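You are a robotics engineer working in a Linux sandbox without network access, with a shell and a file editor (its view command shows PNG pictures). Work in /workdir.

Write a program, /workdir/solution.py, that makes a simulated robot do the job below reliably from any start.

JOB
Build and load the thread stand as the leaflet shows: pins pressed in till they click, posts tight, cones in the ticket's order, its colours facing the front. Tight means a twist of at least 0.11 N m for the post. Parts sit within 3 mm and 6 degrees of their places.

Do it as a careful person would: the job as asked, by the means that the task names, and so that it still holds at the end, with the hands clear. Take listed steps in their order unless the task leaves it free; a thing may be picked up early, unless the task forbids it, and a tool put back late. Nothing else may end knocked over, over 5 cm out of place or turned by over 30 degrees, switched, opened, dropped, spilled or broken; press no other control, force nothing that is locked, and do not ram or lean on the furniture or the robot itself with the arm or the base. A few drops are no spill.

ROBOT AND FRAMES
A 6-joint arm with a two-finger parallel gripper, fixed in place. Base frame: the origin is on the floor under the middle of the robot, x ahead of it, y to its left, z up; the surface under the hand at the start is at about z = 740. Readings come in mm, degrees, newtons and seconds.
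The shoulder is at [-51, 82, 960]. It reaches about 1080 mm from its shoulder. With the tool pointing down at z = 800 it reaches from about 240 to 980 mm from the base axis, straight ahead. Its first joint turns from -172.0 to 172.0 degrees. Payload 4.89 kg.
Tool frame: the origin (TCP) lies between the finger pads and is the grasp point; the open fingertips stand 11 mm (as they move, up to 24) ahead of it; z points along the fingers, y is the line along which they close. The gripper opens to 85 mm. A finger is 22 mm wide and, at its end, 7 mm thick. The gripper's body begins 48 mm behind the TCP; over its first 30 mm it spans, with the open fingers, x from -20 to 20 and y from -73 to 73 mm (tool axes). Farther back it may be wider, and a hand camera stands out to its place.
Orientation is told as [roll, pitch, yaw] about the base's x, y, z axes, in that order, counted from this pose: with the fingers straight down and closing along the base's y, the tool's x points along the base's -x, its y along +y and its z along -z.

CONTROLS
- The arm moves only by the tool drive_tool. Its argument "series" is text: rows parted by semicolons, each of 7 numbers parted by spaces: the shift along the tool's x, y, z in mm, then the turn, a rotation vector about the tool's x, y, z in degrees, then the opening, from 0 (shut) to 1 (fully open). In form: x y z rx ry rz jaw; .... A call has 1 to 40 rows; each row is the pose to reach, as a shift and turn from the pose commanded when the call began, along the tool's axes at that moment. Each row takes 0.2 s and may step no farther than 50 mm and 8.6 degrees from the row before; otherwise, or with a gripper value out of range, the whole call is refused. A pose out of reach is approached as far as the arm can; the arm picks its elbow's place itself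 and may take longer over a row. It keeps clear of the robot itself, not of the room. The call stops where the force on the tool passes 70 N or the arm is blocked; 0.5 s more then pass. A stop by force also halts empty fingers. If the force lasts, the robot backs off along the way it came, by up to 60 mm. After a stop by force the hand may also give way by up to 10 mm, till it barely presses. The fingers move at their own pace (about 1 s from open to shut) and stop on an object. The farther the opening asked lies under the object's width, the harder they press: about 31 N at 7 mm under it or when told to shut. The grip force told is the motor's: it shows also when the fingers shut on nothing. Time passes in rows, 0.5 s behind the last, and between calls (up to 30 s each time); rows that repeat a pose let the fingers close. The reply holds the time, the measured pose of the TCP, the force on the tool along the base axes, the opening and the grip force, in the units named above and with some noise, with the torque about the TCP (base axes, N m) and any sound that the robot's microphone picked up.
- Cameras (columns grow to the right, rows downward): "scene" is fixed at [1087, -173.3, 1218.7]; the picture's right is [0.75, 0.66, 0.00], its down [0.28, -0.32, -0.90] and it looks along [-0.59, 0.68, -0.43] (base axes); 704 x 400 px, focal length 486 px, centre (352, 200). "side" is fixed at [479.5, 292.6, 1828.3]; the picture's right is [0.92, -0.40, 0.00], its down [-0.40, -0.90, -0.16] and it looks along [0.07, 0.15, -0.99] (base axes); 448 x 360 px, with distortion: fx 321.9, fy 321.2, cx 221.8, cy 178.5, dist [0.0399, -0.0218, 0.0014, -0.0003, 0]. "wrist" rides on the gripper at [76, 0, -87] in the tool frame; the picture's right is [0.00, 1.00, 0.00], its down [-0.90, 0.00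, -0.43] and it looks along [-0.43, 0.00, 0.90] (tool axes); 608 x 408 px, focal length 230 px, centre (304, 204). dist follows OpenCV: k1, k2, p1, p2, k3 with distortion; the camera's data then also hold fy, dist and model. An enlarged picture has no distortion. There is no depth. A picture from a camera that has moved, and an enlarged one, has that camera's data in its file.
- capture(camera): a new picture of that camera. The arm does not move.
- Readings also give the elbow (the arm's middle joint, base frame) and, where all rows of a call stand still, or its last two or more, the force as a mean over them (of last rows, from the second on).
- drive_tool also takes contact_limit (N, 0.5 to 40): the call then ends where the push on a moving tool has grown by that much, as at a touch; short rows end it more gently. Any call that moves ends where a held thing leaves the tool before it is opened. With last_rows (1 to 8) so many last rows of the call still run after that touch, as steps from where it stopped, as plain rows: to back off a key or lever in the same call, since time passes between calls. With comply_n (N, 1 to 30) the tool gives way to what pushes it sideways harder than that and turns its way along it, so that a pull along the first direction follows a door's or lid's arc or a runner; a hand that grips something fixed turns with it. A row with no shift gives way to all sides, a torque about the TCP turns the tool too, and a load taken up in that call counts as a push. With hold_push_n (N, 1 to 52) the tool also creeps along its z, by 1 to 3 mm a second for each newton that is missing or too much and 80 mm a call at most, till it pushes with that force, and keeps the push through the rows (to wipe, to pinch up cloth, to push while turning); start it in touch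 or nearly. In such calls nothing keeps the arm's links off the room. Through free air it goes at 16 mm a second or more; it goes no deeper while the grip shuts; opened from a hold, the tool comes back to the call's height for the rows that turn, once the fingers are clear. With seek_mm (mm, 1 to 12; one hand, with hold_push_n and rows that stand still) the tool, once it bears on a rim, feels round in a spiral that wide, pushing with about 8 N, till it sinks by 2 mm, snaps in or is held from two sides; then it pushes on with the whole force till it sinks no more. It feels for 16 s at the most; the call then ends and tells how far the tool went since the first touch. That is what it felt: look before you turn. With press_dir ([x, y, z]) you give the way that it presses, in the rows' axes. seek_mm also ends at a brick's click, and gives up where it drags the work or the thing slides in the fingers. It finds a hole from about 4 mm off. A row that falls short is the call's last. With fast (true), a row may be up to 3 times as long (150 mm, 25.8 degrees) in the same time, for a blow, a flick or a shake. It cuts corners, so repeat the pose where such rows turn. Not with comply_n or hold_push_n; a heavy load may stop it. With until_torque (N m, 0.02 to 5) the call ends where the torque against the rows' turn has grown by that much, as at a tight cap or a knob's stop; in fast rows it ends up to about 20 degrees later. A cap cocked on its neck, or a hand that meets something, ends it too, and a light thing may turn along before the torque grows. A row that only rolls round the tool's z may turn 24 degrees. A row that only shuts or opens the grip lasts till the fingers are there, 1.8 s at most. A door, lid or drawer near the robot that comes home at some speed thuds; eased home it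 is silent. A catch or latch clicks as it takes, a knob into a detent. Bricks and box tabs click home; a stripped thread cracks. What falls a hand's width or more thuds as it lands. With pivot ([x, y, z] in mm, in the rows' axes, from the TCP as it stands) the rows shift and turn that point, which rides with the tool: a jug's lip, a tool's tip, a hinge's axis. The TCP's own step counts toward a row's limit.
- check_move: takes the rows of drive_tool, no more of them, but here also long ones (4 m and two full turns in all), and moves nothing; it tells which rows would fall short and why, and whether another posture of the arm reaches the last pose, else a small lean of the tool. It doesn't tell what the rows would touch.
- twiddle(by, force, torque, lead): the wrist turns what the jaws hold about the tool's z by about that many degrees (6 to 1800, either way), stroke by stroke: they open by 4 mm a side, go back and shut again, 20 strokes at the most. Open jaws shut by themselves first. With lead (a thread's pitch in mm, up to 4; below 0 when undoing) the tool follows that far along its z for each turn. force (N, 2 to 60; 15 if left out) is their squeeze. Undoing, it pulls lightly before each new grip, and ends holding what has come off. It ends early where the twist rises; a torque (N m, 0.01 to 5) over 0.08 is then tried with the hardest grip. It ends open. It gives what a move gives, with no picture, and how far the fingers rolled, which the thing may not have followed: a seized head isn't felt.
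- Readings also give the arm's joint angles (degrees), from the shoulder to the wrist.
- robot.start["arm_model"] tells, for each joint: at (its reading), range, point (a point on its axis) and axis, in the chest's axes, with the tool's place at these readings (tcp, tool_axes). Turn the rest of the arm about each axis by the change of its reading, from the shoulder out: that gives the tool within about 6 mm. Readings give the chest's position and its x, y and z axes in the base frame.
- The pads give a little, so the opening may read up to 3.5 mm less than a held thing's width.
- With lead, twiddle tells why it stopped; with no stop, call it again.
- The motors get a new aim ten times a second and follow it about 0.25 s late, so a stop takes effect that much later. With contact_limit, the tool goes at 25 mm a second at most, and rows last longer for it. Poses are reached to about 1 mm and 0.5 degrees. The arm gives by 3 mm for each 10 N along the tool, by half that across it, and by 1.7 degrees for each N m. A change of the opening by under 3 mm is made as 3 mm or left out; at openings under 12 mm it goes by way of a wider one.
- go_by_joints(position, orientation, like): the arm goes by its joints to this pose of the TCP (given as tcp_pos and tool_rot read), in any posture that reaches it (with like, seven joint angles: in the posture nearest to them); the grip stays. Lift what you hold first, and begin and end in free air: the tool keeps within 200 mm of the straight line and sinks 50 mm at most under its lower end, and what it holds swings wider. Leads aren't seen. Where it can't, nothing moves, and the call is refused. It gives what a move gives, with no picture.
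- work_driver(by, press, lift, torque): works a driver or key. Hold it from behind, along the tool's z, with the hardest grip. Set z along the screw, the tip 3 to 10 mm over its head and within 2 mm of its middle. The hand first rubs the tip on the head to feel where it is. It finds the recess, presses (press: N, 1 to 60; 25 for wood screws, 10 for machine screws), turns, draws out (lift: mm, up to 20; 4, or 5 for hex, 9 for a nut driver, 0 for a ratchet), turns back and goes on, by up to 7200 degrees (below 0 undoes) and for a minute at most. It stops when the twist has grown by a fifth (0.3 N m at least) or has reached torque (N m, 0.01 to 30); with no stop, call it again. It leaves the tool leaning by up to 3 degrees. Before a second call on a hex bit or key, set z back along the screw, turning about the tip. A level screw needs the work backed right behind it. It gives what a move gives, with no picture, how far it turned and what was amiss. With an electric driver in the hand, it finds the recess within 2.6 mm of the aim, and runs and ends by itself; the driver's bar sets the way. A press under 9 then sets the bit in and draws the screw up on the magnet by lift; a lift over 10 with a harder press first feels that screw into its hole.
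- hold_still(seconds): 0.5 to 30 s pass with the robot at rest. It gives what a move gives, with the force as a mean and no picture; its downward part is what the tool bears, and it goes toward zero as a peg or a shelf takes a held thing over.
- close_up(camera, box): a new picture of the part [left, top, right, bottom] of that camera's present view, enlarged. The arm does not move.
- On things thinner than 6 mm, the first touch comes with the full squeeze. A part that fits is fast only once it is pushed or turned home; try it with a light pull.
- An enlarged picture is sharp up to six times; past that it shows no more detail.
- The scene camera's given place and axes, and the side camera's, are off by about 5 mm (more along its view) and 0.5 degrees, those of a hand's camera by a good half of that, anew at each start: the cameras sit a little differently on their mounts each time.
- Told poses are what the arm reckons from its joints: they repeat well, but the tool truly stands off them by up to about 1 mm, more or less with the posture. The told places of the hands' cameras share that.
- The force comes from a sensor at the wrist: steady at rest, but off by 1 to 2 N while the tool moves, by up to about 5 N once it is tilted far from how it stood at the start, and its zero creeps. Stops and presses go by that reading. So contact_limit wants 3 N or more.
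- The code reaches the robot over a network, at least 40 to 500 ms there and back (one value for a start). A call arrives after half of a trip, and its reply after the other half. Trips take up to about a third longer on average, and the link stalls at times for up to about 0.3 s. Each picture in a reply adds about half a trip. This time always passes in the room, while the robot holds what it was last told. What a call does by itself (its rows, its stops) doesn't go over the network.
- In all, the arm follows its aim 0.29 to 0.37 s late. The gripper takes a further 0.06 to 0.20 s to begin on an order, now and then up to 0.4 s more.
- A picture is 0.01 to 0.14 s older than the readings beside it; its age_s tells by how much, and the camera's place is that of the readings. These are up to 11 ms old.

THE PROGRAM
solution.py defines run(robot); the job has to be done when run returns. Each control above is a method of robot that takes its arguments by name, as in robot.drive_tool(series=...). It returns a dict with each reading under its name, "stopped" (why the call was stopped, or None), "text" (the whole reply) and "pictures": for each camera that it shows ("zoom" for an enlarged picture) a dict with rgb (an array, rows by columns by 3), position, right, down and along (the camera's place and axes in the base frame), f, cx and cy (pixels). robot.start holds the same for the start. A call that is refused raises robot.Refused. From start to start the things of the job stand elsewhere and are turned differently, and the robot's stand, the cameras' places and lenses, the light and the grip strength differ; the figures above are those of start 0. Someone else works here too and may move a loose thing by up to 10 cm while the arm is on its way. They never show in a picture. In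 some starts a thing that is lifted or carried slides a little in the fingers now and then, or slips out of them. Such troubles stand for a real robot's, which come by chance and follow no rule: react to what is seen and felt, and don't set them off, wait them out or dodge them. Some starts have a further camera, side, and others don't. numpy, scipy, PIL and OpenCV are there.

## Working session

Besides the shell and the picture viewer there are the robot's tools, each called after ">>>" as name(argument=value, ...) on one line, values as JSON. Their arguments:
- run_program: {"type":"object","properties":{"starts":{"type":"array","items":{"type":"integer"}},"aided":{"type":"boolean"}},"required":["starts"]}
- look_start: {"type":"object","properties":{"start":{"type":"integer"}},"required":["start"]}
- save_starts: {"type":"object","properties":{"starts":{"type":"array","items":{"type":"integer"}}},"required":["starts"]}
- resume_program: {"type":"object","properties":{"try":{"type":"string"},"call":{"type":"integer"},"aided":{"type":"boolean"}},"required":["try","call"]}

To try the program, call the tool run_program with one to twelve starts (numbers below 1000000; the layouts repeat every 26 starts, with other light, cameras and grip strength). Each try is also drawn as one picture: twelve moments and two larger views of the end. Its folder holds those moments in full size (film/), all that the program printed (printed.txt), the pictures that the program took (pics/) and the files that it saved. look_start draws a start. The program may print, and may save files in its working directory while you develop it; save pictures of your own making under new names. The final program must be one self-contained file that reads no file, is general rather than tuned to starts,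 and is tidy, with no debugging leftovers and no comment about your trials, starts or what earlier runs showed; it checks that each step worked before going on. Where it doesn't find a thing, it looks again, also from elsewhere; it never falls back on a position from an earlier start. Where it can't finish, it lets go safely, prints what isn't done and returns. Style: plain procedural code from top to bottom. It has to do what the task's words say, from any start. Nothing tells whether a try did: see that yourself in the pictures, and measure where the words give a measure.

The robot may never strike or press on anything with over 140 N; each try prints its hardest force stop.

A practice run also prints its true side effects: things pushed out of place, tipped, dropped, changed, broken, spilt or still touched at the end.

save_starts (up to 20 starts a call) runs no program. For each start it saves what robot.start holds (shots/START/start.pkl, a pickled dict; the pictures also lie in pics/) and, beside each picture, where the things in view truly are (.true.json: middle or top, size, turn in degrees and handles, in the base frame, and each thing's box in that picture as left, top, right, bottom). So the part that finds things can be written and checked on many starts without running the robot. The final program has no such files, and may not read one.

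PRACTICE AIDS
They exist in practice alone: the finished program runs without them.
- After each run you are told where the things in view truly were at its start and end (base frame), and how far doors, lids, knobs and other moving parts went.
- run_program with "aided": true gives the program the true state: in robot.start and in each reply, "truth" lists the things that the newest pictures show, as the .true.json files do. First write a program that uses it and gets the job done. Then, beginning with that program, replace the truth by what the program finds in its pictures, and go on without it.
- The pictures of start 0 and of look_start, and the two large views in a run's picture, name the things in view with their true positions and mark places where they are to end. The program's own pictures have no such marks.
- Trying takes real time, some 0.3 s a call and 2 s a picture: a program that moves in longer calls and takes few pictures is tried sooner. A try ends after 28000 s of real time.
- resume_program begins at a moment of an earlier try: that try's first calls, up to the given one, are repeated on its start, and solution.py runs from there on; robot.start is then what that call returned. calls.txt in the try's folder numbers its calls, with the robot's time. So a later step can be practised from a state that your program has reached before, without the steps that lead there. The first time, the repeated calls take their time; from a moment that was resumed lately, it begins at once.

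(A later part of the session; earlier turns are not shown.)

>>> run_program(starts=[16,17,18,19,20,21,22,23,24,25], aided=false)

```text
start 16: the program ran to its end; ended at 1220 s after 416 calls; force stops 0; side effects: none; picture: runs/037_start16/film.png
truly, at the start (base frame, mm): cone seat middle [428.0, 442.0, 751.0], turned -26.0 degrees; embroidery cone middle [866.0, 52.0, 783.0], turned 48.0 degrees; cone seat middle [289.0, 567.0, 751.0], turned -106.0 degrees; embroidery cone middle [916.0, 308.0, 783.0], turned -7.0 degrees; cone seat middle [587.0, 368.0, 751.0], turned 28.0 degrees; embroidery cone middle [816.0, 220.0, 783.0], turned -21.0 degrees; cone seat middle [521.0, 403.0, 751.0], turned 123.0 degrees; embroidery cone middle [1015.0, 284.0, 783.0], turned -13.0 degrees; guide rail middle [788.0, 499.0, 746.0], turned -33.0 degrees; colour ticket middle [635.0, 210.0, 772.0], turned -33.0 degrees; spool pin middle [389.0, 665.0, 788.0], turned -52.0 degrees; spool pin middle [420.0, 625.0, 788.0], turned -52.0 degrees; spool pin middle [450.0, 586.0, 788.0], turned -52.0 degrees; spool pin middle [481.0, 546.0, 788.0], turned -52.0 degrees; post middle [446.0, 690.0, 826.0], turned -52.0 degrees; post middle [519.0, 595.0, 826.0], turned -52.0 degrees
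truly, at the end (base frame, mm): cone seat middle [635.0, 482.0, 771.0], turned 5.0 degrees; embroidery cone middle [635.0, 481.0, 808.0], turned 3.0 degrees; cone seat middle [678.0, 438.0, 771.0], turned -77.0 degrees; embroidery cone middle [679.0, 438.0, 808.0], turned 37.0 degrees; cone seat middle [767.0, 351.0, 771.0], turned 52.0 degrees; embroidery cone middle [723.0, 394.0, 808.0], turned -66.0 degrees; cone seat middle [722.0, 394.0, 771.0], turned 123.0 degrees; embroidery cone middle [768.0, 350.0, 808.0], turned -118.0 degrees; guide rail middle [700.0, 417.0, 916.0], turned 135.0 degrees; colour ticket middle [669.0, 385.0, 784.0], turned -45.0 degrees; spool pin middle [634.0, 482.0, 783.0], turned -92.0 degrees; spool pin middle [678.0, 438.0, 783.0], turned -121.0 degrees; spool pin middle [722.0, 395.0, 783.0], turned 44.0 degrees; spool pin middle [766.0, 351.0, 783.0], turned -122.0 degrees; post middle [595.0, 521.0, 843.0], turned -40.0 degrees; post middle [805.0, 312.0, 843.0], turned -58.0 degrees
Trying again: the seat is not where it was seen
Trying again: the cone slipped out of the fingers
Done.

start 17: the program ran to its end; ended at 1250 s after 412 calls; force stops 0; side effects: none; picture: runs/037_start17/film.png
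truly, at the start (base frame, mm): cone seat middle [288.0, 672.0, 751.0], turned -118.0 degrees; embroidery cone middle [853.0, 167.0, 783.0], turned -35.0 degrees; cone seat middle [401.0, 504.0, 751.0], turned 19.0 degrees; embroidery cone middle [836.0, 308.0, 783.0], turned -46.0 degrees; cone seat middle [336.0, 598.0, 751.0], turned 55.0 degrees; embroidery cone middle [649.0, 215.0, 783.0], turned 125.0 degrees; cone seat middle [486.0, 346.0, 751.0], turned 69.0 degrees; embroidery cone middle [927.0, 224.0, 783.0], turned 140.0 degrees; guide rail middle [725.0, 544.0, 746.0], turned -48.0 degrees; colour ticket middle [625.0, 321.0, 772.0], turned -28.0 degrees; spool pin middle [378.0, 762.0, 788.0], turned -37.0 degrees; spool pin middle [418.0, 732.0, 788.0], turned -37.0 degrees; spool pin middle [458.0, 702.0, 788.0], turned -37.0 degrees; spool pin middle [498.0, 672.0, 788.0], turned -37.0 degrees; post middle [426.0, 801.0, 826.0], turned -37.0 degrees; post middle [522.0, 729.0, 826.0], turned -37.0 degrees
truly, at the end (base frame, mm): cone seat middle [695.0, 423.0, 771.0], turned -148.0 degrees; embroidery cone middle [563.0, 553.0, 808.0], turned -94.0 degrees; cone seat middle [607.0, 509.0, 771.0], turned 19.0 degrees; embroidery cone middle [608.0, 509.0, 808.0], turned -91.0 degrees; cone seat middle [651.0, 466.0, 771.0], turned 82.0 degrees; embroidery cone middle [651.0, 466.0, 808.0], turned 152.0 degrees; cone seat middle [563.0, 553.0, 771.0], turned 39.0 degrees; embroidery cone middle [695.0, 422.0, 808.0], turned -160.0 degrees; guide rail middle [629.0, 487.0, 916.0], turned 135.0 degrees; colour ticket middle [598.0, 455.0, 784.0], turned -45.0 degrees; spool pin middle [563.0, 553.0, 783.0], turned -76.0 degrees; spool pin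 middle [607.0, 509.0, 783.0], turned -118.0 degrees; spool pin middle [651.0, 466.0, 783.0], turned 16.0 degrees; spool pin middle [695.0, 422.0, 783.0], turned -14.0 degrees; post middle [524.0, 592.0, 843.0], turned -27.0 degrees; post middle [734.0, 383.0, 843.0], turned -41.0 degrees
Trying again: the seat slipped out of the fingers
Done.

start 18: the program ran to its end; ended at 1171 s after 377 calls; force stops 0; side effects: none; picture: runs/037_start18/film.png
truly, at the start (base frame, mm): cone seat middle [272.0, 902.0, 751.0], turned -165.0 degrees; embroidery cone middle [651.0, 211.0, 783.0], turned -72.0 degrees; cone seat middle [250.0, 584.0, 751.0], turned 55.0 degrees; embroidery cone middle [813.0, 364.0, 783.0], turned -74.0 degrees; cone seat middle [125.0, 711.0, 751.0], turned 162.0 degrees; embroidery cone middle [724.0, 321.0, 783.0], turned 108.0 degrees; cone seat middle [416.0, 516.0, 751.0], turned -6.0 degrees; embroidery cone middle [808.0, 262.0, 783.0], turned -57.0 degrees; guide rail middle [648.0, 580.0, 746.0], turned -45.0 degrees; colour ticket middle [607.0, 342.0, 772.0], turned -17.0 degrees; spool pin middle [314.0, 764.0, 788.0], turned -46.0 degrees; spool pin middle [348.0, 727.0, 788.0], turned -46.0 degrees; spool pin middle [383.0, 691.0, 788.0], turned -46.0 degrees; spool pin middle [417.0, 655.0, 788.0], turned -46.0 degrees; post middle [368.0, 794.0, 826.0], turned -46.0 degrees; post middle [450.0, 707.0, 826.0], turned -46.0 degrees
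truly, at the end (base frame, mm): cone seat middle [659.0, 458.0, 771.0], turned 164.0 degrees; embroidery cone middle [527.0, 590.0, 808.0], turned -132.0 degrees; cone seat middle [528.0, 589.0, 771.0], turned 70.0 degrees; embroidery cone middle [573.0, 546.0, 808.0], turned -30.0 degrees; cone seat middle [616.0, 501.0, 771.0], turned 177.0 degrees; embroidery cone middle [617.0, 501.0, 808.0], turned 153.0 degrees; cone seat middle [572.0, 546.0, 771.0], turned -6.0 degrees; embroidery cone middle [660.0, 457.0, 808.0], turned 2.0 degrees; guide rail middle [594.0, 524.0, 916.0], turned -45.0 degrees; colour ticket middle [562.0, 491.0, 784.0], turned -45.0 degrees; spool pin middle [528.0, 589.0, 783.0], turned -90.0 degrees; spool pin middle [572.0, 545.0, 783.0], turned 45.0 degrees; spool pin middle [616.0, 501.0, 783.0], turned 30.0 degrees; spool pin middle [659.0, 457.0, 783.0], turned -105.0 degrees; post middle [489.0, 628.0, 843.0], turned -52.0 degrees; post middle [698.0, 419.0, 843.0], turned -43.0 degrees
Done.

start 19: the program ran to its end; ended at 1159 s after 410 calls; force stops 0; side effects: none; picture: runs/037_start19/film.png
truly, at the start (base frame, mm): cone seat middle [460.0, 248.0, 751.0], turned -34.0 degrees; embroidery cone middle [811.0, 17.0, 783.0], turned -177.0 degrees; cone seat middle [364.0, 380.0, 751.0], turned 106.0 degrees; embroidery cone middle [850.0, 197.0, 783.0], turned -177.0 degrees; cone seat middle [393.0, 296.0, 751.0], turned -63.0 degrees; embroidery cone middle [758.0, 123.0, 783.0], turned -176.0 degrees; cone seat middle [240.0, 497.0, 751.0], turned 179.0 degrees; embroidery cone middle [907.0, 84.0, 783.0], turned 38.0 degrees; guide rail middle [655.0, 402.0, 746.0], turned -50.0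 degrees; colour ticket middle [583.0, 129.0, 772.0], turned -82.0 degrees; spool pin middle [357.0, 623.0, 788.0], turned -38.0 degrees; spool pin middle [397.0, 593.0, 788.0], turned -38.0 degrees; spool pin middle [437.0, 562.0, 788.0], turned -38.0 degrees; spool pin middle [476.0, 532.0, 788.0], turned -38.0 degrees; post middle [406.0, 661.0, 826.0], turned -38.0 degrees; post middle [501.0, 588.0, 826.0], turned -38.0 degrees
truly, at the end (base frame, mm): cone seat middle [572.0, 333.0, 771.0], turned -34.0 degrees; embroidery cone middle [528.0, 377.0, 808.0], turned 108.0 degrees; cone seat middle [616.0, 289.0, 771.0], turned 106.0 degrees; embroidery cone middle [573.0, 333.0, 808.0], turned 138.0 degrees; cone seat middle [528.0, 377.0, 771.0], turned -33.0 degrees; embroidery cone middle [615.0, 289.0, 808.0], turned 139.0 degrees; cone seat middle [660.0, 245.0, 771.0], turned -136.0 degrees; embroidery cone middle [660.0, 245.0, 808.0], turned 97.0 degrees; guide rail middle [594.0, 311.0, 916.0], turned 135.0 degrees; colour ticket middle [563.0, 280.0, 784.0], turned -45.0 degrees; spool pin middle [528.0, 377.0, 783.0], turned 17.0 degrees; spool pin middle [572.0, 333.0, 783.0], turned -131.0 degrees; spool pin middle [616.0, 289.0, 783.0], turned -114.0 degrees; spool pin middle [660.0, 246.0, 783.0], turned -14.0 degrees; post middle [489.0, 416.0, 843.0], turned -43.0 degrees; post middle [699.0, 207.0, 843.0], turned -40.0 degrees
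Trying again: the pin slipped out of the fingers
Done.

start 20: the program ran to its end; ended at 1108 s after 411 calls; force stops 0; side effects: none; picture: runs/037_start20/film.png
truly, at the start (base frame, mm): cone seat middle [286.0, 474.0, 751.0], turned -140.0 degrees; embroidery cone middle [737.0, 151.0, 783.0], turned -55.0 degrees; cone seat middle [476.0, 373.0, 751.0], turned 154.0 degrees; embroidery cone middle [783.0, 280.0, 783.0], turned -70.0 degrees; cone seat middle [453.0, 292.0, 751.0], turned -69.0 degrees; embroidery cone middle [648.0, 212.0, 783.0], turned 140.0 degrees; cone seat middle [360.0, 398.0, 751.0], turned 58.0 degrees; embroidery cone middle [828.0, 195.0, 783.0], turned -81.0 degrees; guide rail middle [473.0, 453.0, 746.0], turned 134.0 degrees; colour ticket middle [557.0, 241.0, 772.0], turned -62.0 degrees; spool pin middle [330.0, 735.0, 788.0], turned -43.0 degrees; spool pin middle [367.0, 700.0, 788.0], turned -43.0 degrees; spool pin middle [403.0, 666.0, 788.0], turned -43.0 degrees; spool pin middle [440.0, 632.0, 788.0], turned -43.0 degrees; post middle [382.0, 768.0, 826.0], turned -43.0 degrees; post middle [470.0, 687.0, 826.0], turned -43.0 degrees
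truly, at the end (base frame, mm): cone seat middle [616.0, 430.0, 771.0], turned -140.0 degrees; embroidery cone middle [529.0, 518.0, 808.0], turned -115.0 degrees; cone seat middle [660.0, 386.0, 771.0], turned -176.0 degrees; embroidery cone middle [573.0, 474.0, 808.0], turned -10.0 degrees; cone seat middle [529.0, 518.0, 771.0], turned -39.0 degrees; embroidery cone middle [617.0, 430.0, 808.0], turned -174.0 degrees; cone seat middle [572.0, 475.0, 771.0], turned 58.0 degrees; embroidery cone middle [661.0, 386.0, 808.0], turned -36.0 degrees; guide rail middle [595.0, 453.0, 916.0], turned -45.0 degrees; colour ticket middle [563.0, 421.0, 784.0], turned -45.0 degrees; spool pin middle [528.0, 518.0, 783.0], turned -90.0 degrees; spool pin middle [572.0, 474.0, 783.0], turned -120.0 degrees; spool pin middle [616.0, 431.0, 783.0], turned 29.0 degrees; spool pin middle [660.0, 387.0, 783.0], turned -105.0 degrees; post middle [490.0, 557.0, 843.0], turned -26.0 degrees; post middle [699.0, 348.0, 843.0], turned -41.0 degrees
Done.

start 21: the program ran to its end; ended at 1048 s after 392 calls; force stops 0; side effects: none; picture: runs/037_start21/film.png
truly, at the start (base frame, mm): cone seat middle [272.0, 688.0, 751.0], turned 99.0 degrees; embroidery cone middle [813.0, 119.0, 783.0], turned -16.0 degrees; cone seat middle [453.0, 862.0, 751.0], turned -155.0 degrees; embroidery cone middle [908.0, 345.0, 783.0], turned -31.0 degrees; cone seat middle [369.0, 605.0, 751.0], turned -73.0 degrees; embroidery cone middle [736.0, 227.0, 783.0], turned -52.0 degrees; cone seat middle [448.0, 479.0, 751.0], turned -77.0 degrees; embroidery cone middle [943.0, 270.0, 783.0], turned -23.0 degrees; guide rail middle [766.0, 506.0, 746.0], turned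 -58.0 degrees; colour ticket middle [559.0, 305.0, 772.0], turned -61.0 degrees; spool pin middle [387.0, 692.0, 788.0], turned -32.0 degrees; spool pin middle [429.0, 665.0, 788.0], turned -32.0 degrees; spool pin middle [471.0, 639.0, 788.0], turned -32.0 degrees; spool pin middle [513.0, 612.0, 788.0], turned -32.0 degrees; post middle [431.0, 735.0, 826.0], turned -32.0 degrees; post middle [533.0, 671.0, 826.0], turned -32.0 degrees
truly, at the end (base frame, mm): cone seat middle [687.0, 431.0, 771.0], turned 100.0 degrees; embroidery cone middle [600.0, 518.0, 808.0], turned -74.0 degrees; cone seat middle [730.0, 387.0, 771.0], turned -170.0 degrees; embroidery cone middle [643.0, 474.0, 808.0], turned 14.0 degrees; cone seat middle [643.0, 474.0, 771.0], turned -73.0 degrees; embroidery cone middle [687.0, 430.0, 808.0], turned -112.0 degrees; cone seat middle [599.0, 518.0, 771.0], turned -107.0 degrees; embroidery cone middle [730.0, 386.0, 808.0], turned -67.0 degrees; guide rail middle [665.0, 452.0, 916.0], turned 135.0 degrees; colour ticket middle [632.0, 421.0, 784.0], turned -45.0 degrees; spool pin middle [599.0, 518.0, 783.0], turned -75.0 degrees; spool pin middle [686.0, 430.0, 783.0], turned 45.0 degrees; spool pin middle [730.0, 387.0, 783.0], turned 30.0 degrees; spool pin middle [643.0, 474.0, 783.0], turned 0.0 degrees; post middle [560.0, 557.0, 843.0], turned -29.0 degrees; post middle [769.0, 348.0, 843.0], turned -29.0 degrees
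Trying again: the seat is not where it was seen
Done.

start 22: the program ran to its end; ended at 1006 s after 394 calls; force stops 0; side effects: none; picture: runs/037_start22/film.png
truly, at the start (base frame, mm): cone seat middle [391.0, 418.0, 751.0], turned 61.0 degrees; embroidery cone middle [799.0, 195.0, 783.0], turned -75.0 degrees; cone seat middle [320.0, 700.0, 751.0], turned -95.0 degrees; embroidery cone middle [884.0, 353.0, 783.0], turned -80.0 degrees; cone seat middle [519.0, 375.0, 751.0], turned -164.0 degrees; embroidery cone middle [714.0, 216.0, 783.0], turned -55.0 degrees; cone seat middle [426.0, 514.0, 751.0], turned 100.0 degrees; embroidery cone middle [828.0, 288.0, 783.0], turned 24.0 degrees; guide rail middle [683.0, 573.0, 746.0], turned -43.0 degrees; colour ticket middle [561.0, 282.0, 772.0], turned -63.0 degrees; spool pin middle [385.0, 802.0, 788.0], turned -51.0 degrees; spool pin middle [417.0, 763.0, 788.0], turned -51.0 degrees; spool pin middle [449.0, 725.0, 788.0], turned -51.0 degrees; spool pin middle [481.0, 686.0, 788.0], turned -51.0 degrees; post middle [441.0, 828.0, 826.0], turned -51.0 degrees; post middle [518.0, 736.0, 826.0], turned -51.0 degrees
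truly, at the end (base frame, mm): cone seat middle [564.0, 553.0, 771.0], turned 89.0 degrees; embroidery cone middle [564.0, 554.0, 808.0], turned -136.0 degrees; cone seat middle [695.0, 422.0, 771.0], turned -69.0 degrees; embroidery cone middle [608.0, 510.0, 808.0], turned -33.0 degrees; cone seat middle [608.0, 510.0, 771.0], turned -164.0 degrees; embroidery cone middle [652.0, 466.0, 808.0], turned -10.0 degrees; cone seat middle [652.0, 466.0, 771.0], turned 116.0 degrees; embroidery cone middle [696.0, 422.0, 808.0], turned 84.0 degrees; guide rail middle [630.0, 488.0, 916.0], turned 135.0 degrees; colour ticket middle [596.0, 456.0, 784.0], turned -45.0 degrees; spool pin middle [563.0, 553.0, 783.0], turned -90.0 degrees; spool pin middle [607.0, 510.0, 783.0], turned -119.0 degrees; spool pin middle [651.0, 466.0, 783.0], turned 45.0 degrees; spool pin middle [695.0, 422.0, 783.0], turned -14.0 degrees; post middle [524.0, 592.0, 843.0], turned -58.0 degrees; post middle [734.0, 383.0, 843.0], turned -43.0 degrees
Done.

start 23: the program ran to its end; ended at 1049 s after 382 calls; force stops 0; side effects: none; picture: runs/037_start23/film.png
truly, at the start (base frame, mm): cone seat middle [428.0, 411.0, 751.0], turned 124.0 degrees; embroidery cone middle [864.0, 142.0, 783.0], turned -57.0 degrees; cone seat middle [281.0, 777.0, 751.0], turned 152.0 degrees; embroidery cone middle [990.0, 443.0, 783.0], turned -32.0 degrees; cone seat middle [506.0, 605.0, 751.0], turned 15.0 degrees; embroidery cone middle [648.0, 257.0, 783.0], turned -45.0 degrees; cone seat middle [615.0, 370.0, 751.0], turned 65.0 degrees; embroidery cone middle [948.0, 269.0, 783.0], turned -7.0 degrees; guide rail middle [784.0, 564.0, 746.0], turned -49.0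 degrees; colour ticket middle [750.0, 282.0, 772.0], turned -47.0 degrees; spool pin middle [453.0, 813.0, 788.0], turned -59.0 degrees; spool pin middle [479.0, 770.0, 788.0], turned -59.0 degrees; spool pin middle [505.0, 728.0, 788.0], turned -59.0 degrees; spool pin middle [531.0, 685.0, 788.0], turned -59.0 degrees; post middle [513.0, 831.0, 826.0], turned -59.0 degrees; post middle [574.0, 728.0, 826.0], turned -59.0 degrees
truly, at the end (base frame, mm): cone seat middle [634.0, 554.0, 771.0], turned 94.0 degrees; embroidery cone middle [634.0, 553.0, 808.0], turned -117.0 degrees; cone seat middle [765.0, 422.0, 771.0], turned 122.0 degrees; embroidery cone middle [677.0, 509.0, 808.0], turned 28.0 degrees; cone seat middle [722.0, 466.0, 771.0], turned 30.0 degrees; embroidery cone middle [722.0, 466.0, 808.0], turned 14.0 degrees; cone seat middle [678.0, 509.0, 771.0], turned 65.0 degrees; embroidery cone middle [766.0, 421.0, 808.0], turned -35.0 degrees; guide rail middle [784.0, 564.0, 746.0], turned -49.0 degrees; colour ticket middle [750.0, 282.0, 772.0], turned -47.0 degrees; spool pin middle [634.0, 553.0, 783.0], turned -75.0 degrees; spool pin middle [678.0, 509.0, 783.0], turned -27.0 degrees; spool pin middle [722.0, 466.0, 783.0], turned -135.0 degrees; spool pin middle [765.0, 422.0, 783.0], turned -91.0 degrees; post middle [595.0, 592.0, 843.0], turned -71.0 degrees; post middle [804.0, 383.0, 843.0], turned -57.0 degrees
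Trying again: the pin slipped out of the fingers
Trying again: the fingers did not close on the cone
Not done: rail, ticket (the fallen rail lies where the fingers cannot get at it).

start 24: the program ran to its end; ended at 1315 s after 463 calls; force stops 0; side effects: none; picture: runs/037_start24/film.png
truly, at the start (base frame, mm): cone seat middle [510.0, 836.0, 751.0], turned -71.0 degrees; embroidery cone middle [758.0, 106.0, 783.0], turned 79.0 degrees; cone seat middle [272.0, 659.0, 751.0], turned 147.0 degrees; embroidery cone middle [790.0, 324.0, 783.0], turned -15.0 degrees; cone seat middle [382.0, 536.0, 751.0], turned -25.0 degrees; embroidery cone middle [715.0, 203.0, 783.0], turned -46.0 degrees; cone seat middle [498.0, 391.0, 751.0], turned 85.0 degrees; embroidery cone middle [821.0, 170.0, 783.0], turned 72.0 degrees; guide rail middle [695.0, 606.0, 746.0], turned -44.0 degrees; colour ticket middle [654.0, 284.0, 772.0], turned -54.0 degrees; spool pin middle [335.0, 757.0, 788.0], turned -42.0 degrees; spool pin middle [372.0, 723.0, 788.0], turned -42.0 degrees; spool pin middle [409.0, 689.0, 788.0], turned -42.0 degrees; spool pin middle [446.0, 655.0, 788.0], turned -42.0 degrees; post middle [387.0, 791.0, 826.0], turned -42.0 degrees; post middle [476.0, 710.0, 826.0], turned -42.0 degrees
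truly, at the end (base frame, mm): cone seat middle [695.0, 423.0, 771.0], turned -71.0 degrees; embroidery cone middle [565.0, 554.0, 808.0], turned 19.0 degrees; cone seat middle [651.0, 466.0, 771.0], turned 147.0 degrees; embroidery cone middle [608.0, 510.0, 808.0], turned 0.0 degrees; cone seat middle [607.0, 510.0, 771.0], turned -26.0 degrees; embroidery cone middle [651.0, 466.0, 808.0], turned -1.0 degrees; cone seat middle [564.0, 554.0, 771.0], turned 115.0 degrees; embroidery cone middle [695.0, 422.0, 808.0], turned 117.0 degrees; guide rail middle [629.0, 488.0, 916.0], turned -45.0 degrees; colour ticket middle [597.0, 457.0, 784.0], turned -45.0 degrees; spool pin middle [563.0, 554.0, 783.0], turned 16.0 degrees; spool pin middle [607.0, 510.0, 783.0], turned -135.0 degrees; spool pin middle [651.0, 466.0, 783.0], turned 29.0 degrees; spool pin middle [695.0, 422.0, 783.0], turned -105.0 degrees; post middle [524.0, 593.0, 843.0], turned -55.0 degrees; post middle [734.0, 383.0, 843.0], turned -41.0 degrees
Trying again: the rail is not in its place
Done.

start 25: the program ran to its end; ended at 1182 s after 428 calls; force stops 0; side effects: none; picture: runs/037_start25/film.png
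truly, at the start (base frame, mm): cone seat middle [427.0, 418.0, 751.0], turned -71.0 degrees; embroidery cone middle [707.0, 155.0, 783.0], turned -20.0 degrees; cone seat middle [542.0, 399.0, 751.0], turned -80.0 degrees; embroidery cone middle [860.0, 362.0, 783.0], turned 53.0 degrees; cone seat middle [539.0, 743.0, 751.0], turned -92.0 degrees; embroidery cone middle [780.0, 228.0, 783.0], turned -39.0 degrees; cone seat middle [345.0, 570.0, 751.0], turned -115.0 degrees; embroidery cone middle [929.0, 299.0, 783.0], turned -28.0 degrees; guide rail middle [666.0, 566.0, 746.0], turned -45.0 degrees; colour ticket middle [609.0, 323.0, 772.0], turned -47.0 degrees; spool pin middle [305.0, 721.0, 788.0], turned -31.0 degrees; spool pin middle [348.0, 695.0, 788.0], turned -31.0 degrees; spool pin middle [391.0, 670.0, 788.0], turned -31.0 degrees; spool pin middle [433.0, 644.0, 788.0], turned -31.0 degrees; post middle [349.0, 765.0, 826.0], turned -31.0 degrees; post middle [452.0, 703.0, 826.0], turned -31.0 degrees
truly, at the end (base frame, mm): cone seat middle [564.0, 554.0, 771.0], turned -101.0 degrees; embroidery cone middle [564.0, 554.0, 808.0], turned -80.0 degrees; cone seat middle [607.0, 510.0, 771.0], turned -94.0 degrees; embroidery cone middle [607.0, 509.0, 808.0], turned 98.0 degrees; cone seat middle [695.0, 422.0, 771.0], turned -107.0 degrees; embroidery cone middle [651.0, 466.0, 808.0], turned 4.0 degrees; cone seat middle [651.0, 466.0, 771.0], turned -116.0 degrees; embroidery cone middle [695.0, 423.0, 808.0], turned -74.0 degrees; guide rail middle [629.0, 488.0, 916.0], turned 135.0 degrees; colour ticket middle [595.0, 456.0, 784.0], turned -45.0 degrees; spool pin middle [563.0, 554.0, 783.0], turned -75.0 degrees; spool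 pin middle [607.0, 510.0, 783.0], turned 44.0 degrees; spool pin middle [651.0, 466.0, 783.0], turned 30.0 degrees; spool pin middle [694.0, 422.0, 783.0], turned -106.0 degrees; post middle [524.0, 593.0, 843.0], turned -28.0 degrees; post middle [733.0, 383.0, 843.0], turned -27.0 degrees
Trying again: the cone slipped out of the fingers
Done.
```

```bash
cd /workdir && ls runs/037_start23/ runs/037_start23/film; tail -22 runs/037_start23/calls.txt | cut -c1-150; python3 -c "
import cv2,glob,numpy as np
fs=sorted(glob.glob('runs/037_start23/pics/*.png')); print(fs[-3:])
a=cv2.imread(fs[-1]); b=cv2.imread(sorted(glob.glob('runs/037_start23/film/*.png'))[-1]); b=cv2.resize(b,(b.shape[1]*408//b.shape[0],408))
cv2.imwrite('/tmp/m.png',np.hstack([a,b]))"
```

```text
runs/037_start23/:
calls.txt
film
film.png
pics
printed.txt
solution.py

runs/037_start23/film:
00_0s.png
01_34s.png
02_73s.png
03_100s.png
04_146s.png
05_185s.png
06_266s.png
07_331s.png
08_470s.png
09_669s.png
10_921s.png
11_1049s.png
361 988.7 s drive_tool
362 990.9 s drive_tool
363 994.0 s drive_tool
364 996.7 s drive_tool
365 999.3 s drive_tool
366 999.3 s capture
367 1004.8 s drive_tool
368 1005.9 s drive_tool
369 1007.8 s drive_tool
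370 1010.0 s drive_tool
371 1013.9 s drive_tool
372 1015.5 s drive_tool
373 1022.8 s drive_tool
374 1024.5 s drive_tool
375 1027.0 s drive_tool
376 1029.7 s drive_tool
377 1029.8 s capture
378 1031.2 s drive_tool
379 1032.7 s drive_tool
380 1032.8 s capture
381 1047.8 s drive_tool
382 1049.4 s drive_tool
['runs/037_start23/pics/413_wrist.png', 'runs/037_start23/pics/425_wrist.png', 'runs/037_start23/pics/428_wrist.png']
```

View /tmp/m.png

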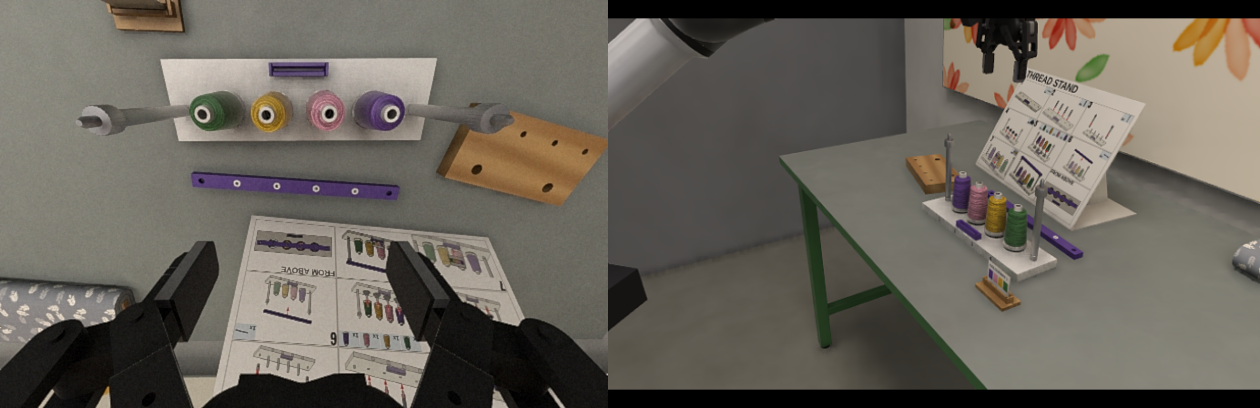

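```bash
cd /workdir && wc -l src/* && cat src/h_handle*
```

```text
  225 src/a_core.py
  167 src/b_models.py
  173 src/c_detect.py
  134 src/d_world.py
  186 src/e_motion.py
  107 src/f_survey.py
  326 src/g_lost.py
  310 src/h_handle.py
  353 src/i_steps.py
   30 src/z_debug.py
 2011 total
# ---------------------------------------------------------------- taking a part that stands upright

# height: where on the part the pads pinch it; depth: how far ahead of the TCP that is;
# width: how wide it is there; open, loose: openings to approach it and to let it go;
# rise: from the grip up to free air; entry: from its place up to free air; match: least match from close by.
GRIPS = {kind: SimpleNamespace(**dict(zip("height depth width open loose rise entry match".split(), values))) for kind, values in {
    "pin": (42, 5, 12, 34, 28, 52, 40, 0.65),
    "post": (140, 4, 21.7, 44, 38, 55, 55, 0.45),
    "seat": (11.5, 18, 24.6, 46, 34, 40, 64, 0.55),
    "cone": (50, 14, 39.2, 60, 48, 50, 62, 0.5),
    "rail": (6, 20, 22, 40, 34, 40, 30, 0.25),
    "ticket": (35, 15, 2, 22, 14, 40, 20, 0.45)}.items()}


def column(pose, rise):
    return [raised(pose, by) for by in np.linspace(0, rise, 2 + int(rise / 15))]


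def best_of(options):
    """The worth and the rest of the best of these (worth, ...); chance decides between near equals."""
    return max(options, key=lambda option: option[0] + state.dice.normal(0, 0.1 + 0.3 * state.setbacks), default=(-np.inf, None))


def release_opening(kind, width):
    return max(GRIPS[kind].loose, width + 8)


def plan_place(kind, held, width, goal):
    """(worth, hand pose) of the best way to hold the part, gripped like this, at its goal."""
    options = []
    for angle in range(0, 360, {"rail": 180, "ticket": 360}.get(kind, 15)):
        pose = goal @ turn(z=angle) @ inverse(held)
        path = column(pose, GRIPS[kind].entry)
        room = clearance(path, hand_beads(release_opening(kind, width))) if all(map(reachable, path)) else -np.inf
        if room > -3:
            options.append((min(room, 12) - abs(wrap(unfold(pose)[3] - base_yaw())) / 60, pose))
    return best_of(options)


def grasp_pose(kind, pose, yaw, lean):
    return hand_pose(apply(pose, (0, 0, GRIPS[kind].height)), yaw, lean) @ shift(z=-GRIPS[kind].depth)


def plan_grasp(part, goal):
    """The hand's yaw and lean with most room, both where the part stands and where it goes; None if it has none."""
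    kind, pose, grip = part["kind"], pose_of(part), GRIPS[part["kind"]]
    sight = beads(CAMERA[:3, 3] * 0.85, CAMERA[:3, 3] * 0.3 + [0, 0, grip.rise], 4) if kind in ROUND else np.zeros((0, 4))
    options = []
    for lean in (0, 7, 14, 21, 28, -10):
        at_goal = 12 if kind == "ticket" else plan_place(kind, inverse(grasp_pose(kind, np.eye(4), 0, lean)), grip.width, goal)[0]
        for angle in range(0, 360, 15 if kind in ROUND else 180):
            yaw = angle + (base_yaw() if kind in ROUND else heading(pose[:2, 0]))
            path = column(grasp_pose(kind, pose, yaw, lean), grip.rise + 10)
            room = clearance(path, hand_beads(grip.open), [part, part["on"]]) if all(map(reachable, path)) else -1
            if room > 0:
                room = min(room, clearance(path[-2:-1], np.vstack([BODY_BEADS, sight]), [part]) + 4)
                options.append((min(room, 11) + min(at_goal, 8) - abs(lean) / 5 - abs(wrap(yaw - base_yaw())) / 90, (yaw, lean)))
    dbg("grasp", kind, *best_of(options))  #D
    return best_of(options)[1]


def locate(part):
    """Measures an upright part from close by."""
    kind, pose = part["kind"], pose_of(part)
    if kind == "rail":
        pic = wide_picture()
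    else:
        pic = close_picture(apply(pose, UPRIGHT_EDGES[kind](apply(inverse(pose), hand_now()[:3, 3]))[:, :3]))
    seen, score = fit(pic, UPRIGHT_EDGES[kind], pose, 12 if kind == "rail" else 5, 0 if kind in ROUND else 2, 0.7)
    dbg_tag("locate", kind=kind, est=seen, guess=pose)  #D
    dbg("locate", kind, score, seen[:2, 3] - pose[:2, 3], dbg_err(kind, seen))  #D
    if score < GRIPS[kind].match:
        miss(part, f"the {kind} is not where it was seen")
    return seen


def miss(part, why):
    """After a first miss the bench is looked over again; after more, the part is searched for."""
    part["misses"] = part.get("misses", 0) + 1
    if state.setbacks:
        lose(part, pose_of(part))
    raise Trouble(why)


def pinch(part, pose, grasp, width, rise):
    """Comes down on the part that stands at this pose, shuts the fingers and lifts it."""
    kind, opening = part["kind"], state.opening
    if feel(grasp, 5.0) and hand_now()[2, 3] > grasp[2, 3] + 2.5:
        withdraw(rise)
        miss(part, f"the fingers met something on the way to the {kind}")
    held = inverse(hand_now()) @ pose
    held[1, 3] += (inverse(grasp) @ hand_now())[1, 3]
    set_opening(0.0 if width < 45 else width - 12)
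    dbg("width", state.reply["grip_width"], state.reply["grasp_force"], state.reply["force"])  #D
    if abs(state.reply["grip_width"] - width) > min(3.5, width / 2):
        set_opening(opening)
        withdraw(rise)
        miss(part, f"the fingers did not close on the {kind}")
    forget(part)
    state.held, state.opening = dict(part, on=None, pose=held, misses=0), 0.0
    move(raised(state.aim, rise), 10.0)


def take_upright(part, yaw, lean):
    kind, grip, pose = part["kind"], GRIPS[part["kind"]], pose_of(part)
    travel(raised(grasp_pose(kind, pose, yaw, lean), grip.rise), grip.open)
    seen = locate(part)
    grasp = grasp_pose(kind, seen, yaw + wrap(heading(seen[:2, 0]) - heading(pose[:2, 0])), lean)
    move(raised(grasp, grip.rise - 5))
    pinch(part, seen, grasp, grip.width, grip.rise)


# ---------------------------------------------------------------- taking a fallen part and standing it up

# Where a round part may be pinched across its axis, best first: height and width.
WAISTS = {"pin": [(35, 12), (46, 12), (23, 12), (54, 12)], "post": [(86, 14), (108, 14), (62, 14), (140, 22)],
          "seat": [(12, 25), (2.5, 44)], "cone": [(38, 40), (57, 38)]}
# From which tilt a part comes upright by itself when it is let go.
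RIGHTING = {"pin": 3, "post": 3, "seat": 45, "cone": 12, "rail": 0, "ticket": 0}
# Where on the pads that may be: across, back from the tips, and how weak a hold it is.
PAD_POINTS = ((0, 13, 0), (4.5, 6.5, 0.4), (-4.5, 6.5, 0.4), (0, 3.7, 0.6), (7.3, 3.7, 1), (-7.3, 3.7, 1))
# A flat ticket is too thin for that: it is caught by the very tips, which then rub on what it lies on.
TIP_POINTS = ((0, 3, 0), (9.5, 2.5, 0), (-9.5, 2.5, 0))
MOST_SWING = 55.0


def pinches(kind, pose):
    """The ways to pinch a part that lies like this: (point, closing direction, width, drawback)."""
    if kind == "rail":
        ways = [((x, 0, 6), axis, width, abs(x) / 40) for x in (0, -45, 45, -100, 100, -145, 145)
                for axis, width in (((0, 1, 0), 22), ((0, 0, 1), 12))]
    elif kind == "ticket":
        ways = [((x, 0, z), (0, 1, 0), 2, 0) for x, z in ((0, 35), (0, 13), (-18, 24), (18, 24), (0, 41))]
        ways += [((0, 0, z), (1, 0, 0), 60, abs(z - 36) / 10) for z in (36, 27, 12)] + [((x, 0, 24), (0, 0, 1), 48, 3) for x in (0, -18, 18)]
    else:
        level = heading(pose[2, :2]) + 90
        ways = [((0, 0, z), turn(z=level + spin)[:3, 0], width, rank) for rank, (z, width) in enumerate(WAISTS[kind]) for spin in range(0, 180, 15)]
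        ways += [(MIDDLES[kind], (0, 0, 1), 69, 1)] * (kind == "pin")
    return [(apply(pose, point), side * pose[:3, :3] @ axis, width, drawback)
            for point, axis, width, drawback in ways for side in (1, -1)
            if abs(pose[2, :3] @ axis) < (0.2 if kind == "ticket" and width > 2 else 0.55)]


def swing_to_stand(held):
    """How far from the vertical the hand is when the part, held like this, is upright."""
    return 180 - tilt_of(held)


def fits_goal(kind, held, width, goal):
    """Whether a fallen part, gripped like this, can go straight to its place."""
    return kind in ("pin", "ticket") and swing_to_stand(held) < MOST_SWING + 3 and plan_place(kind, held, width, goal)[1] is not None


def can_roll(held):
    """Whether the rail is held wrong side up, but square and by an end, so that it can be rolled over on the holder."""
    return held[2, 2] > -0.3 and abs(held[2, 0]) < 0.2 and abs(inverse(held)[0, 3]) > 120


def plan_rescue(part, goal, slack):
    """(hand pose, width, opening) of the best grip on a fallen part: one with room, and if possible one that can stand it up."""
    kind, pose = part["kind"], pose_of(part)
    options = []
    for (point, closing, width, drawback), lean in itertools.product(pinches(kind, pose), (0, 20, -20, 35, -35, 45, -45)):
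        across = unit(np.cross(closing, (0, 0, -1)))
        hand = shift(*point)
        hand[:3, :3] = np.column_stack([across, closing, np.cross(across, closing)])
        thin = kind == "ticket" and width > 2
        opening = min(85, width + min(slack, 10 if thin else slack))
        shut, spread = finger_beads(width), hand_beads(opening)
        for x, z, weakness in TIP_POINTS if thin else PAD_POINTS:
            grasp = hand @ turn(y=lean) @ shift(-x, 0, z - finger_length(width))
            eased = raised(grasp, 3.5 * thin)
            room = clearance([eased], shut, [part], TABLE) if reachable(grasp) and reachable(raised(grasp, 90)) else -1
            room = min(room, clearance(column(eased, 90), spread, (), TABLE)) if room > 0 else room
            if room > 0:
                held = inverse(grasp) @ pose
                tilt_left = max(0, swing_to_stand(held) - MOST_SWING)
                ease = 3 * min(room + thin, 2) + 0.4 * min(clearance(column(raised(grasp, 8), 80), spread, [part], TABLE), 10)
                gain = 6 if tilt_left <= RIGHTING[kind] else 6 * can_roll(held) if kind == "rail" else -tilt_left / 20
                worth = ease + gain - drawback - weakness - abs(lean) / 50 - 6 * abs(closing[2])
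                options.append((worth + state.dice.normal(0, 0.3 * state.setbacks), (grasp, width, opening)))
    options.sort(key=lambda option: -option[0])
    return best_of([(worth + 4 * fits_goal(kind, inverse(plan[0]) @ pose, plan[1], goal), plan) for worth, plan in options[:16]])[1]


def lay_flat(part):
    """Sets a pin's or the ticket's pose level on what it lies on, if it does lie level."""
    kind, pose = part["kind"], pose_of(part)
    if kind in ("pin", "ticket") and abs(tilt_of(pose) - 90) < 5 and (kind == "pin" or abs(pose[2, 0]) < 0.09):
        lying = turn(z=heading(pose[:2, 2]) - 90) @ turn(x=-90) @ turn(z=180 * (pose[2, 1] > 0))
        flat = shift(*apply(pose, MIDDLES[kind])) @ lying @ shift(*-MIDDLES[kind])
        gaps = gap_to_all(apply(flat, MIDDLES[kind] + [(0, 0, -15), (0, 0, 15)]) + [0, 0, 2], [part]) - 2 - (6 if kind == "pin" else 1)
        if np.abs(gaps).max() < 3 and np.ptp(gaps) < 0.5:
            part["pose"] = raised(flat, -gaps.mean())


def plan_shove(part):
    """The hand's poses at the start and end of a push that takes the part to where there is more room; None if there is none."""
    kind = part["kind"]
    spheres = beads_at(pose_of(part), PART_BEADS[kind])
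    middle, options = spheres[:, :3].mean(0), []
    for angle, length in itertools.product(range(0, 360, 10), (20, 40) if kind == "ticket" else (20, 40, 80, 130)):
        way = turn(z=angle + heading(pose_of(part)[:2, 2 if kind in ROUND else 0]))[:3, 0]
        gaps = gap_to_things(spheres[:, :3] + [0, 0, 4] + np.outer(np.linspace(10, length, 6), way)[:, None], [part], 30.0) - spheres[:, 3]
        rear = spheres[np.argmin(spheres[:, :3] @ way - spheres[:, 3])]
        if gaps.min() < -2 or on_bench(middle + length * way) < -20:
            continue
        for twisted, aside in itertools.product((90, -90, 0, 180), (0, 6, -6)):
            tips = middle + [0, 0, 7] if kind == "ticket" else rear[:3] - way * (rear[3] + (12 if twisted % 180 else 16))
            start = hand_pose(tips + aside * np.cross(way, (0, 0, 1)), heading(way) + twisted) @ shift(z=2.5 - finger_length(0))
            path = column(start, 60) + between(start, shift(*way * (length + 5)) @ start, 15)
            room = clearance(path, hand_beads(0), [part], TABLE)
            if room > 0 and all(map(reachable, path)):
                options.append((gaps[-1].mean() + min(room, 3) - length / 60 - abs(aside) / 10, (start, path[-1])))
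    return best_of(options)[1]


def shove(part, start, end):
    """Pushes a part from behind; the ticket is drawn along under the fingertips."""
    dbg("shove", start[:3, 3], end[:3, 3])  #D
    travel(raised(start, 60), 0.0)
    lose(dict(part, misses=0), shift(*(end - start)[:3, 3]) @ pose_of(part))
    forget(part)
    if part["kind"] == "ticket":
        feel(raised(start, -12), 4.0, 2.0)
        drive([state.aim] * 5 + between(state.aim, raised(end, height_over(start)), 1.3), hold_push_n=6)
    elif not feel(start, 5.0):
        feel(end, 8.0)
    withdraw(30)


def take_fallen(part, goal):
    """Tells whether the part is then held so that it can go straight to its place. One that is hard to get at is first pushed free."""
    lay_flat(part)
    plan = plan_rescue(part, goal, 16) or plan_rescue(part, goal, 8)
    push = plan_shove(part) if plan is None or part.get("misses", 0) > 1 else None
    if push:
        shove(part, *push)
        return False
    if plan is None:
        raise Failure(f"the fallen {part['kind']} lies where the fingers cannot get at it")
    grasp, width, opening = plan
    dbg("rescue", part["kind"], tilt_of(pose_of(part)), pose_of(part)[2, [1, 3]], "swing", 180 - tilt_of(grasp), swing_to_stand(inverse(grasp) @ pose_of(part)), width, (inverse(grasp) @ pose_of(part))[:3, 3])  #D
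    travel(raised(grasp, 50), opening)
    pinch(part, pose_of(part), grasp, width, 50)
    return fits_goal(part["kind"], state.held["pose"], width, goal)


def on_bench(point):
    """How far this point lies within the area over which the job's things were spread."""
    return cv2.pointPolygonTest(state.bench, (float(point[0]), float(point[1])), True)


def free_spots(size):
    """Places on the table with this much room round them, or nearly; near ones first."""
    spots = [apply(base_pose(), (u, v, -BASE_HEIGHT)) for u in range(-550, 450, 20) for v in range(-250, 250, 20)]
    spots = np.array([spot for spot in spots if on_bench(spot) > 30])
    worth = gap_to_things(spots, most=size) - np.linalg.norm(spots - state.aim[:3, 3], axis=1) / 25
    chosen = []
    for spot in spots[np.argsort(-worth)]:
        if len(chosen) < 14 and all(np.linalg.norm(spot - other) > 45 for other in chosen):
            chosen.append(spot)
    return chosen


def plan_rest(up, spots, opening, most_swing):
    """The hand's pose that rests the held part on one of these spots, with this side as near to the top as may be."""
    kind, held = state.held["kind"], state.held["pose"]
    swing, axes = np.degrees(np.arccos(np.clip(-up[2], -1, 1))), [unit(np.cross(up, (0, 0, -1)))]
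    if swing > 150:
        axes = [side * np.eye(3)[int(kind != "rail")] for side in (1, -1)]
    lay = kind == "pin" or (kind in ("post", "cone") and swing - MOST_SWING > RIGHTING[kind])
    swing = np.clip(swing - 90 * lay, -most_swing, most_swing)
    body, hand = beads_at(held, PART_BEADS[kind]), hand_beads(opening)
    options = []
    for spot, axis, yaw in itertools.product(spots, axes, range(0, 360, 20 if len(spots) > 1 else 5)):
        pose = hand_pose((0, 0, 0), yaw) @ turn(*swing * axis)
        height = max(spot[2] - lowest(beads_at(pose, body)), TABLE + 2 - lowest(beads_at(pose, hand)))
        pose = shift(*(spot - apply(pose @ held, MIDDLES[kind]))[:2], height) @ pose
        retakes = [hand_pose(spot + [0, 0, 43], heading(-side * (pose @ held)[:2, 2]), side * 45) for side in (1, -1)] if lay else [pose]
        retakes = list(filter(reachable, retakes))
        if retakes and all(map(reachable, column(pose, 110))):
            room = clearance(column(pose, 60) + retakes[:1] + [pose @ shift(z=-35)], hand, table=0)
            inside = min(0, *(on_bench(bead) for bead in apply(pose, body[[0, -1], :3]))) * (len(spots) > 1)
            if room > 2:
                options.append((min(room, 25) + min(clearance([pose], body, table=0), 45) + inside + spot[2] - lowest(beads_at(pose, body)), pose))
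    dbg("rest", kind, lay, swing, len(options), best_of(options)[0])  #D
    return best_of(options)[1]


def set_down():
    """Stands the held part on a free spot, or lays it there to be taken anew; the ticket is laid face up."""
    part, pose = state.held, None
    kind, held = part["kind"], part["pose"]
    opening = min(85, state.reply["grip_width"] + (22 if kind in ROUND else 12))
    up = -held[:3, 1] if kind == "ticket" else held[:3, 2]
    if kind == "rail":
        pose = plan_rest(up, [apply(pose_of(one("holder")), (0, 0, height_of("holder")))], opening, 72) if can_roll(held) else None
        up = min((side * face for face in held[:3, 1:3].T for side in (1, -1)), key=lambda face: face[2])
    if pose is None:
        pose = plan_rest(up, free_spots(90.0), opening, 70 if kind == "ticket" else MOST_SWING)
    if pose is None:
        raise Failure(f"there is no room to set the {kind} down")
    dbg("set down", kind, tilt_of(pose @ held), apply(inverse(base_pose()), pose[:3, 3]))  #D
    travel(raised(pose, 45))
    feel(raised(pose, -min(10, lowest(beads_at(pose, hand_beads(opening))) - TABLE - 2)), 4.0, 2.0)
    dbg("touch", hand_now()[2, 3] - pose[2, 3])  #D
    lose(part, hand_now() @ held)
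    set_opening(opening)
    move(within_reach(state.aim @ shift(z=-35)), 15.0)
```

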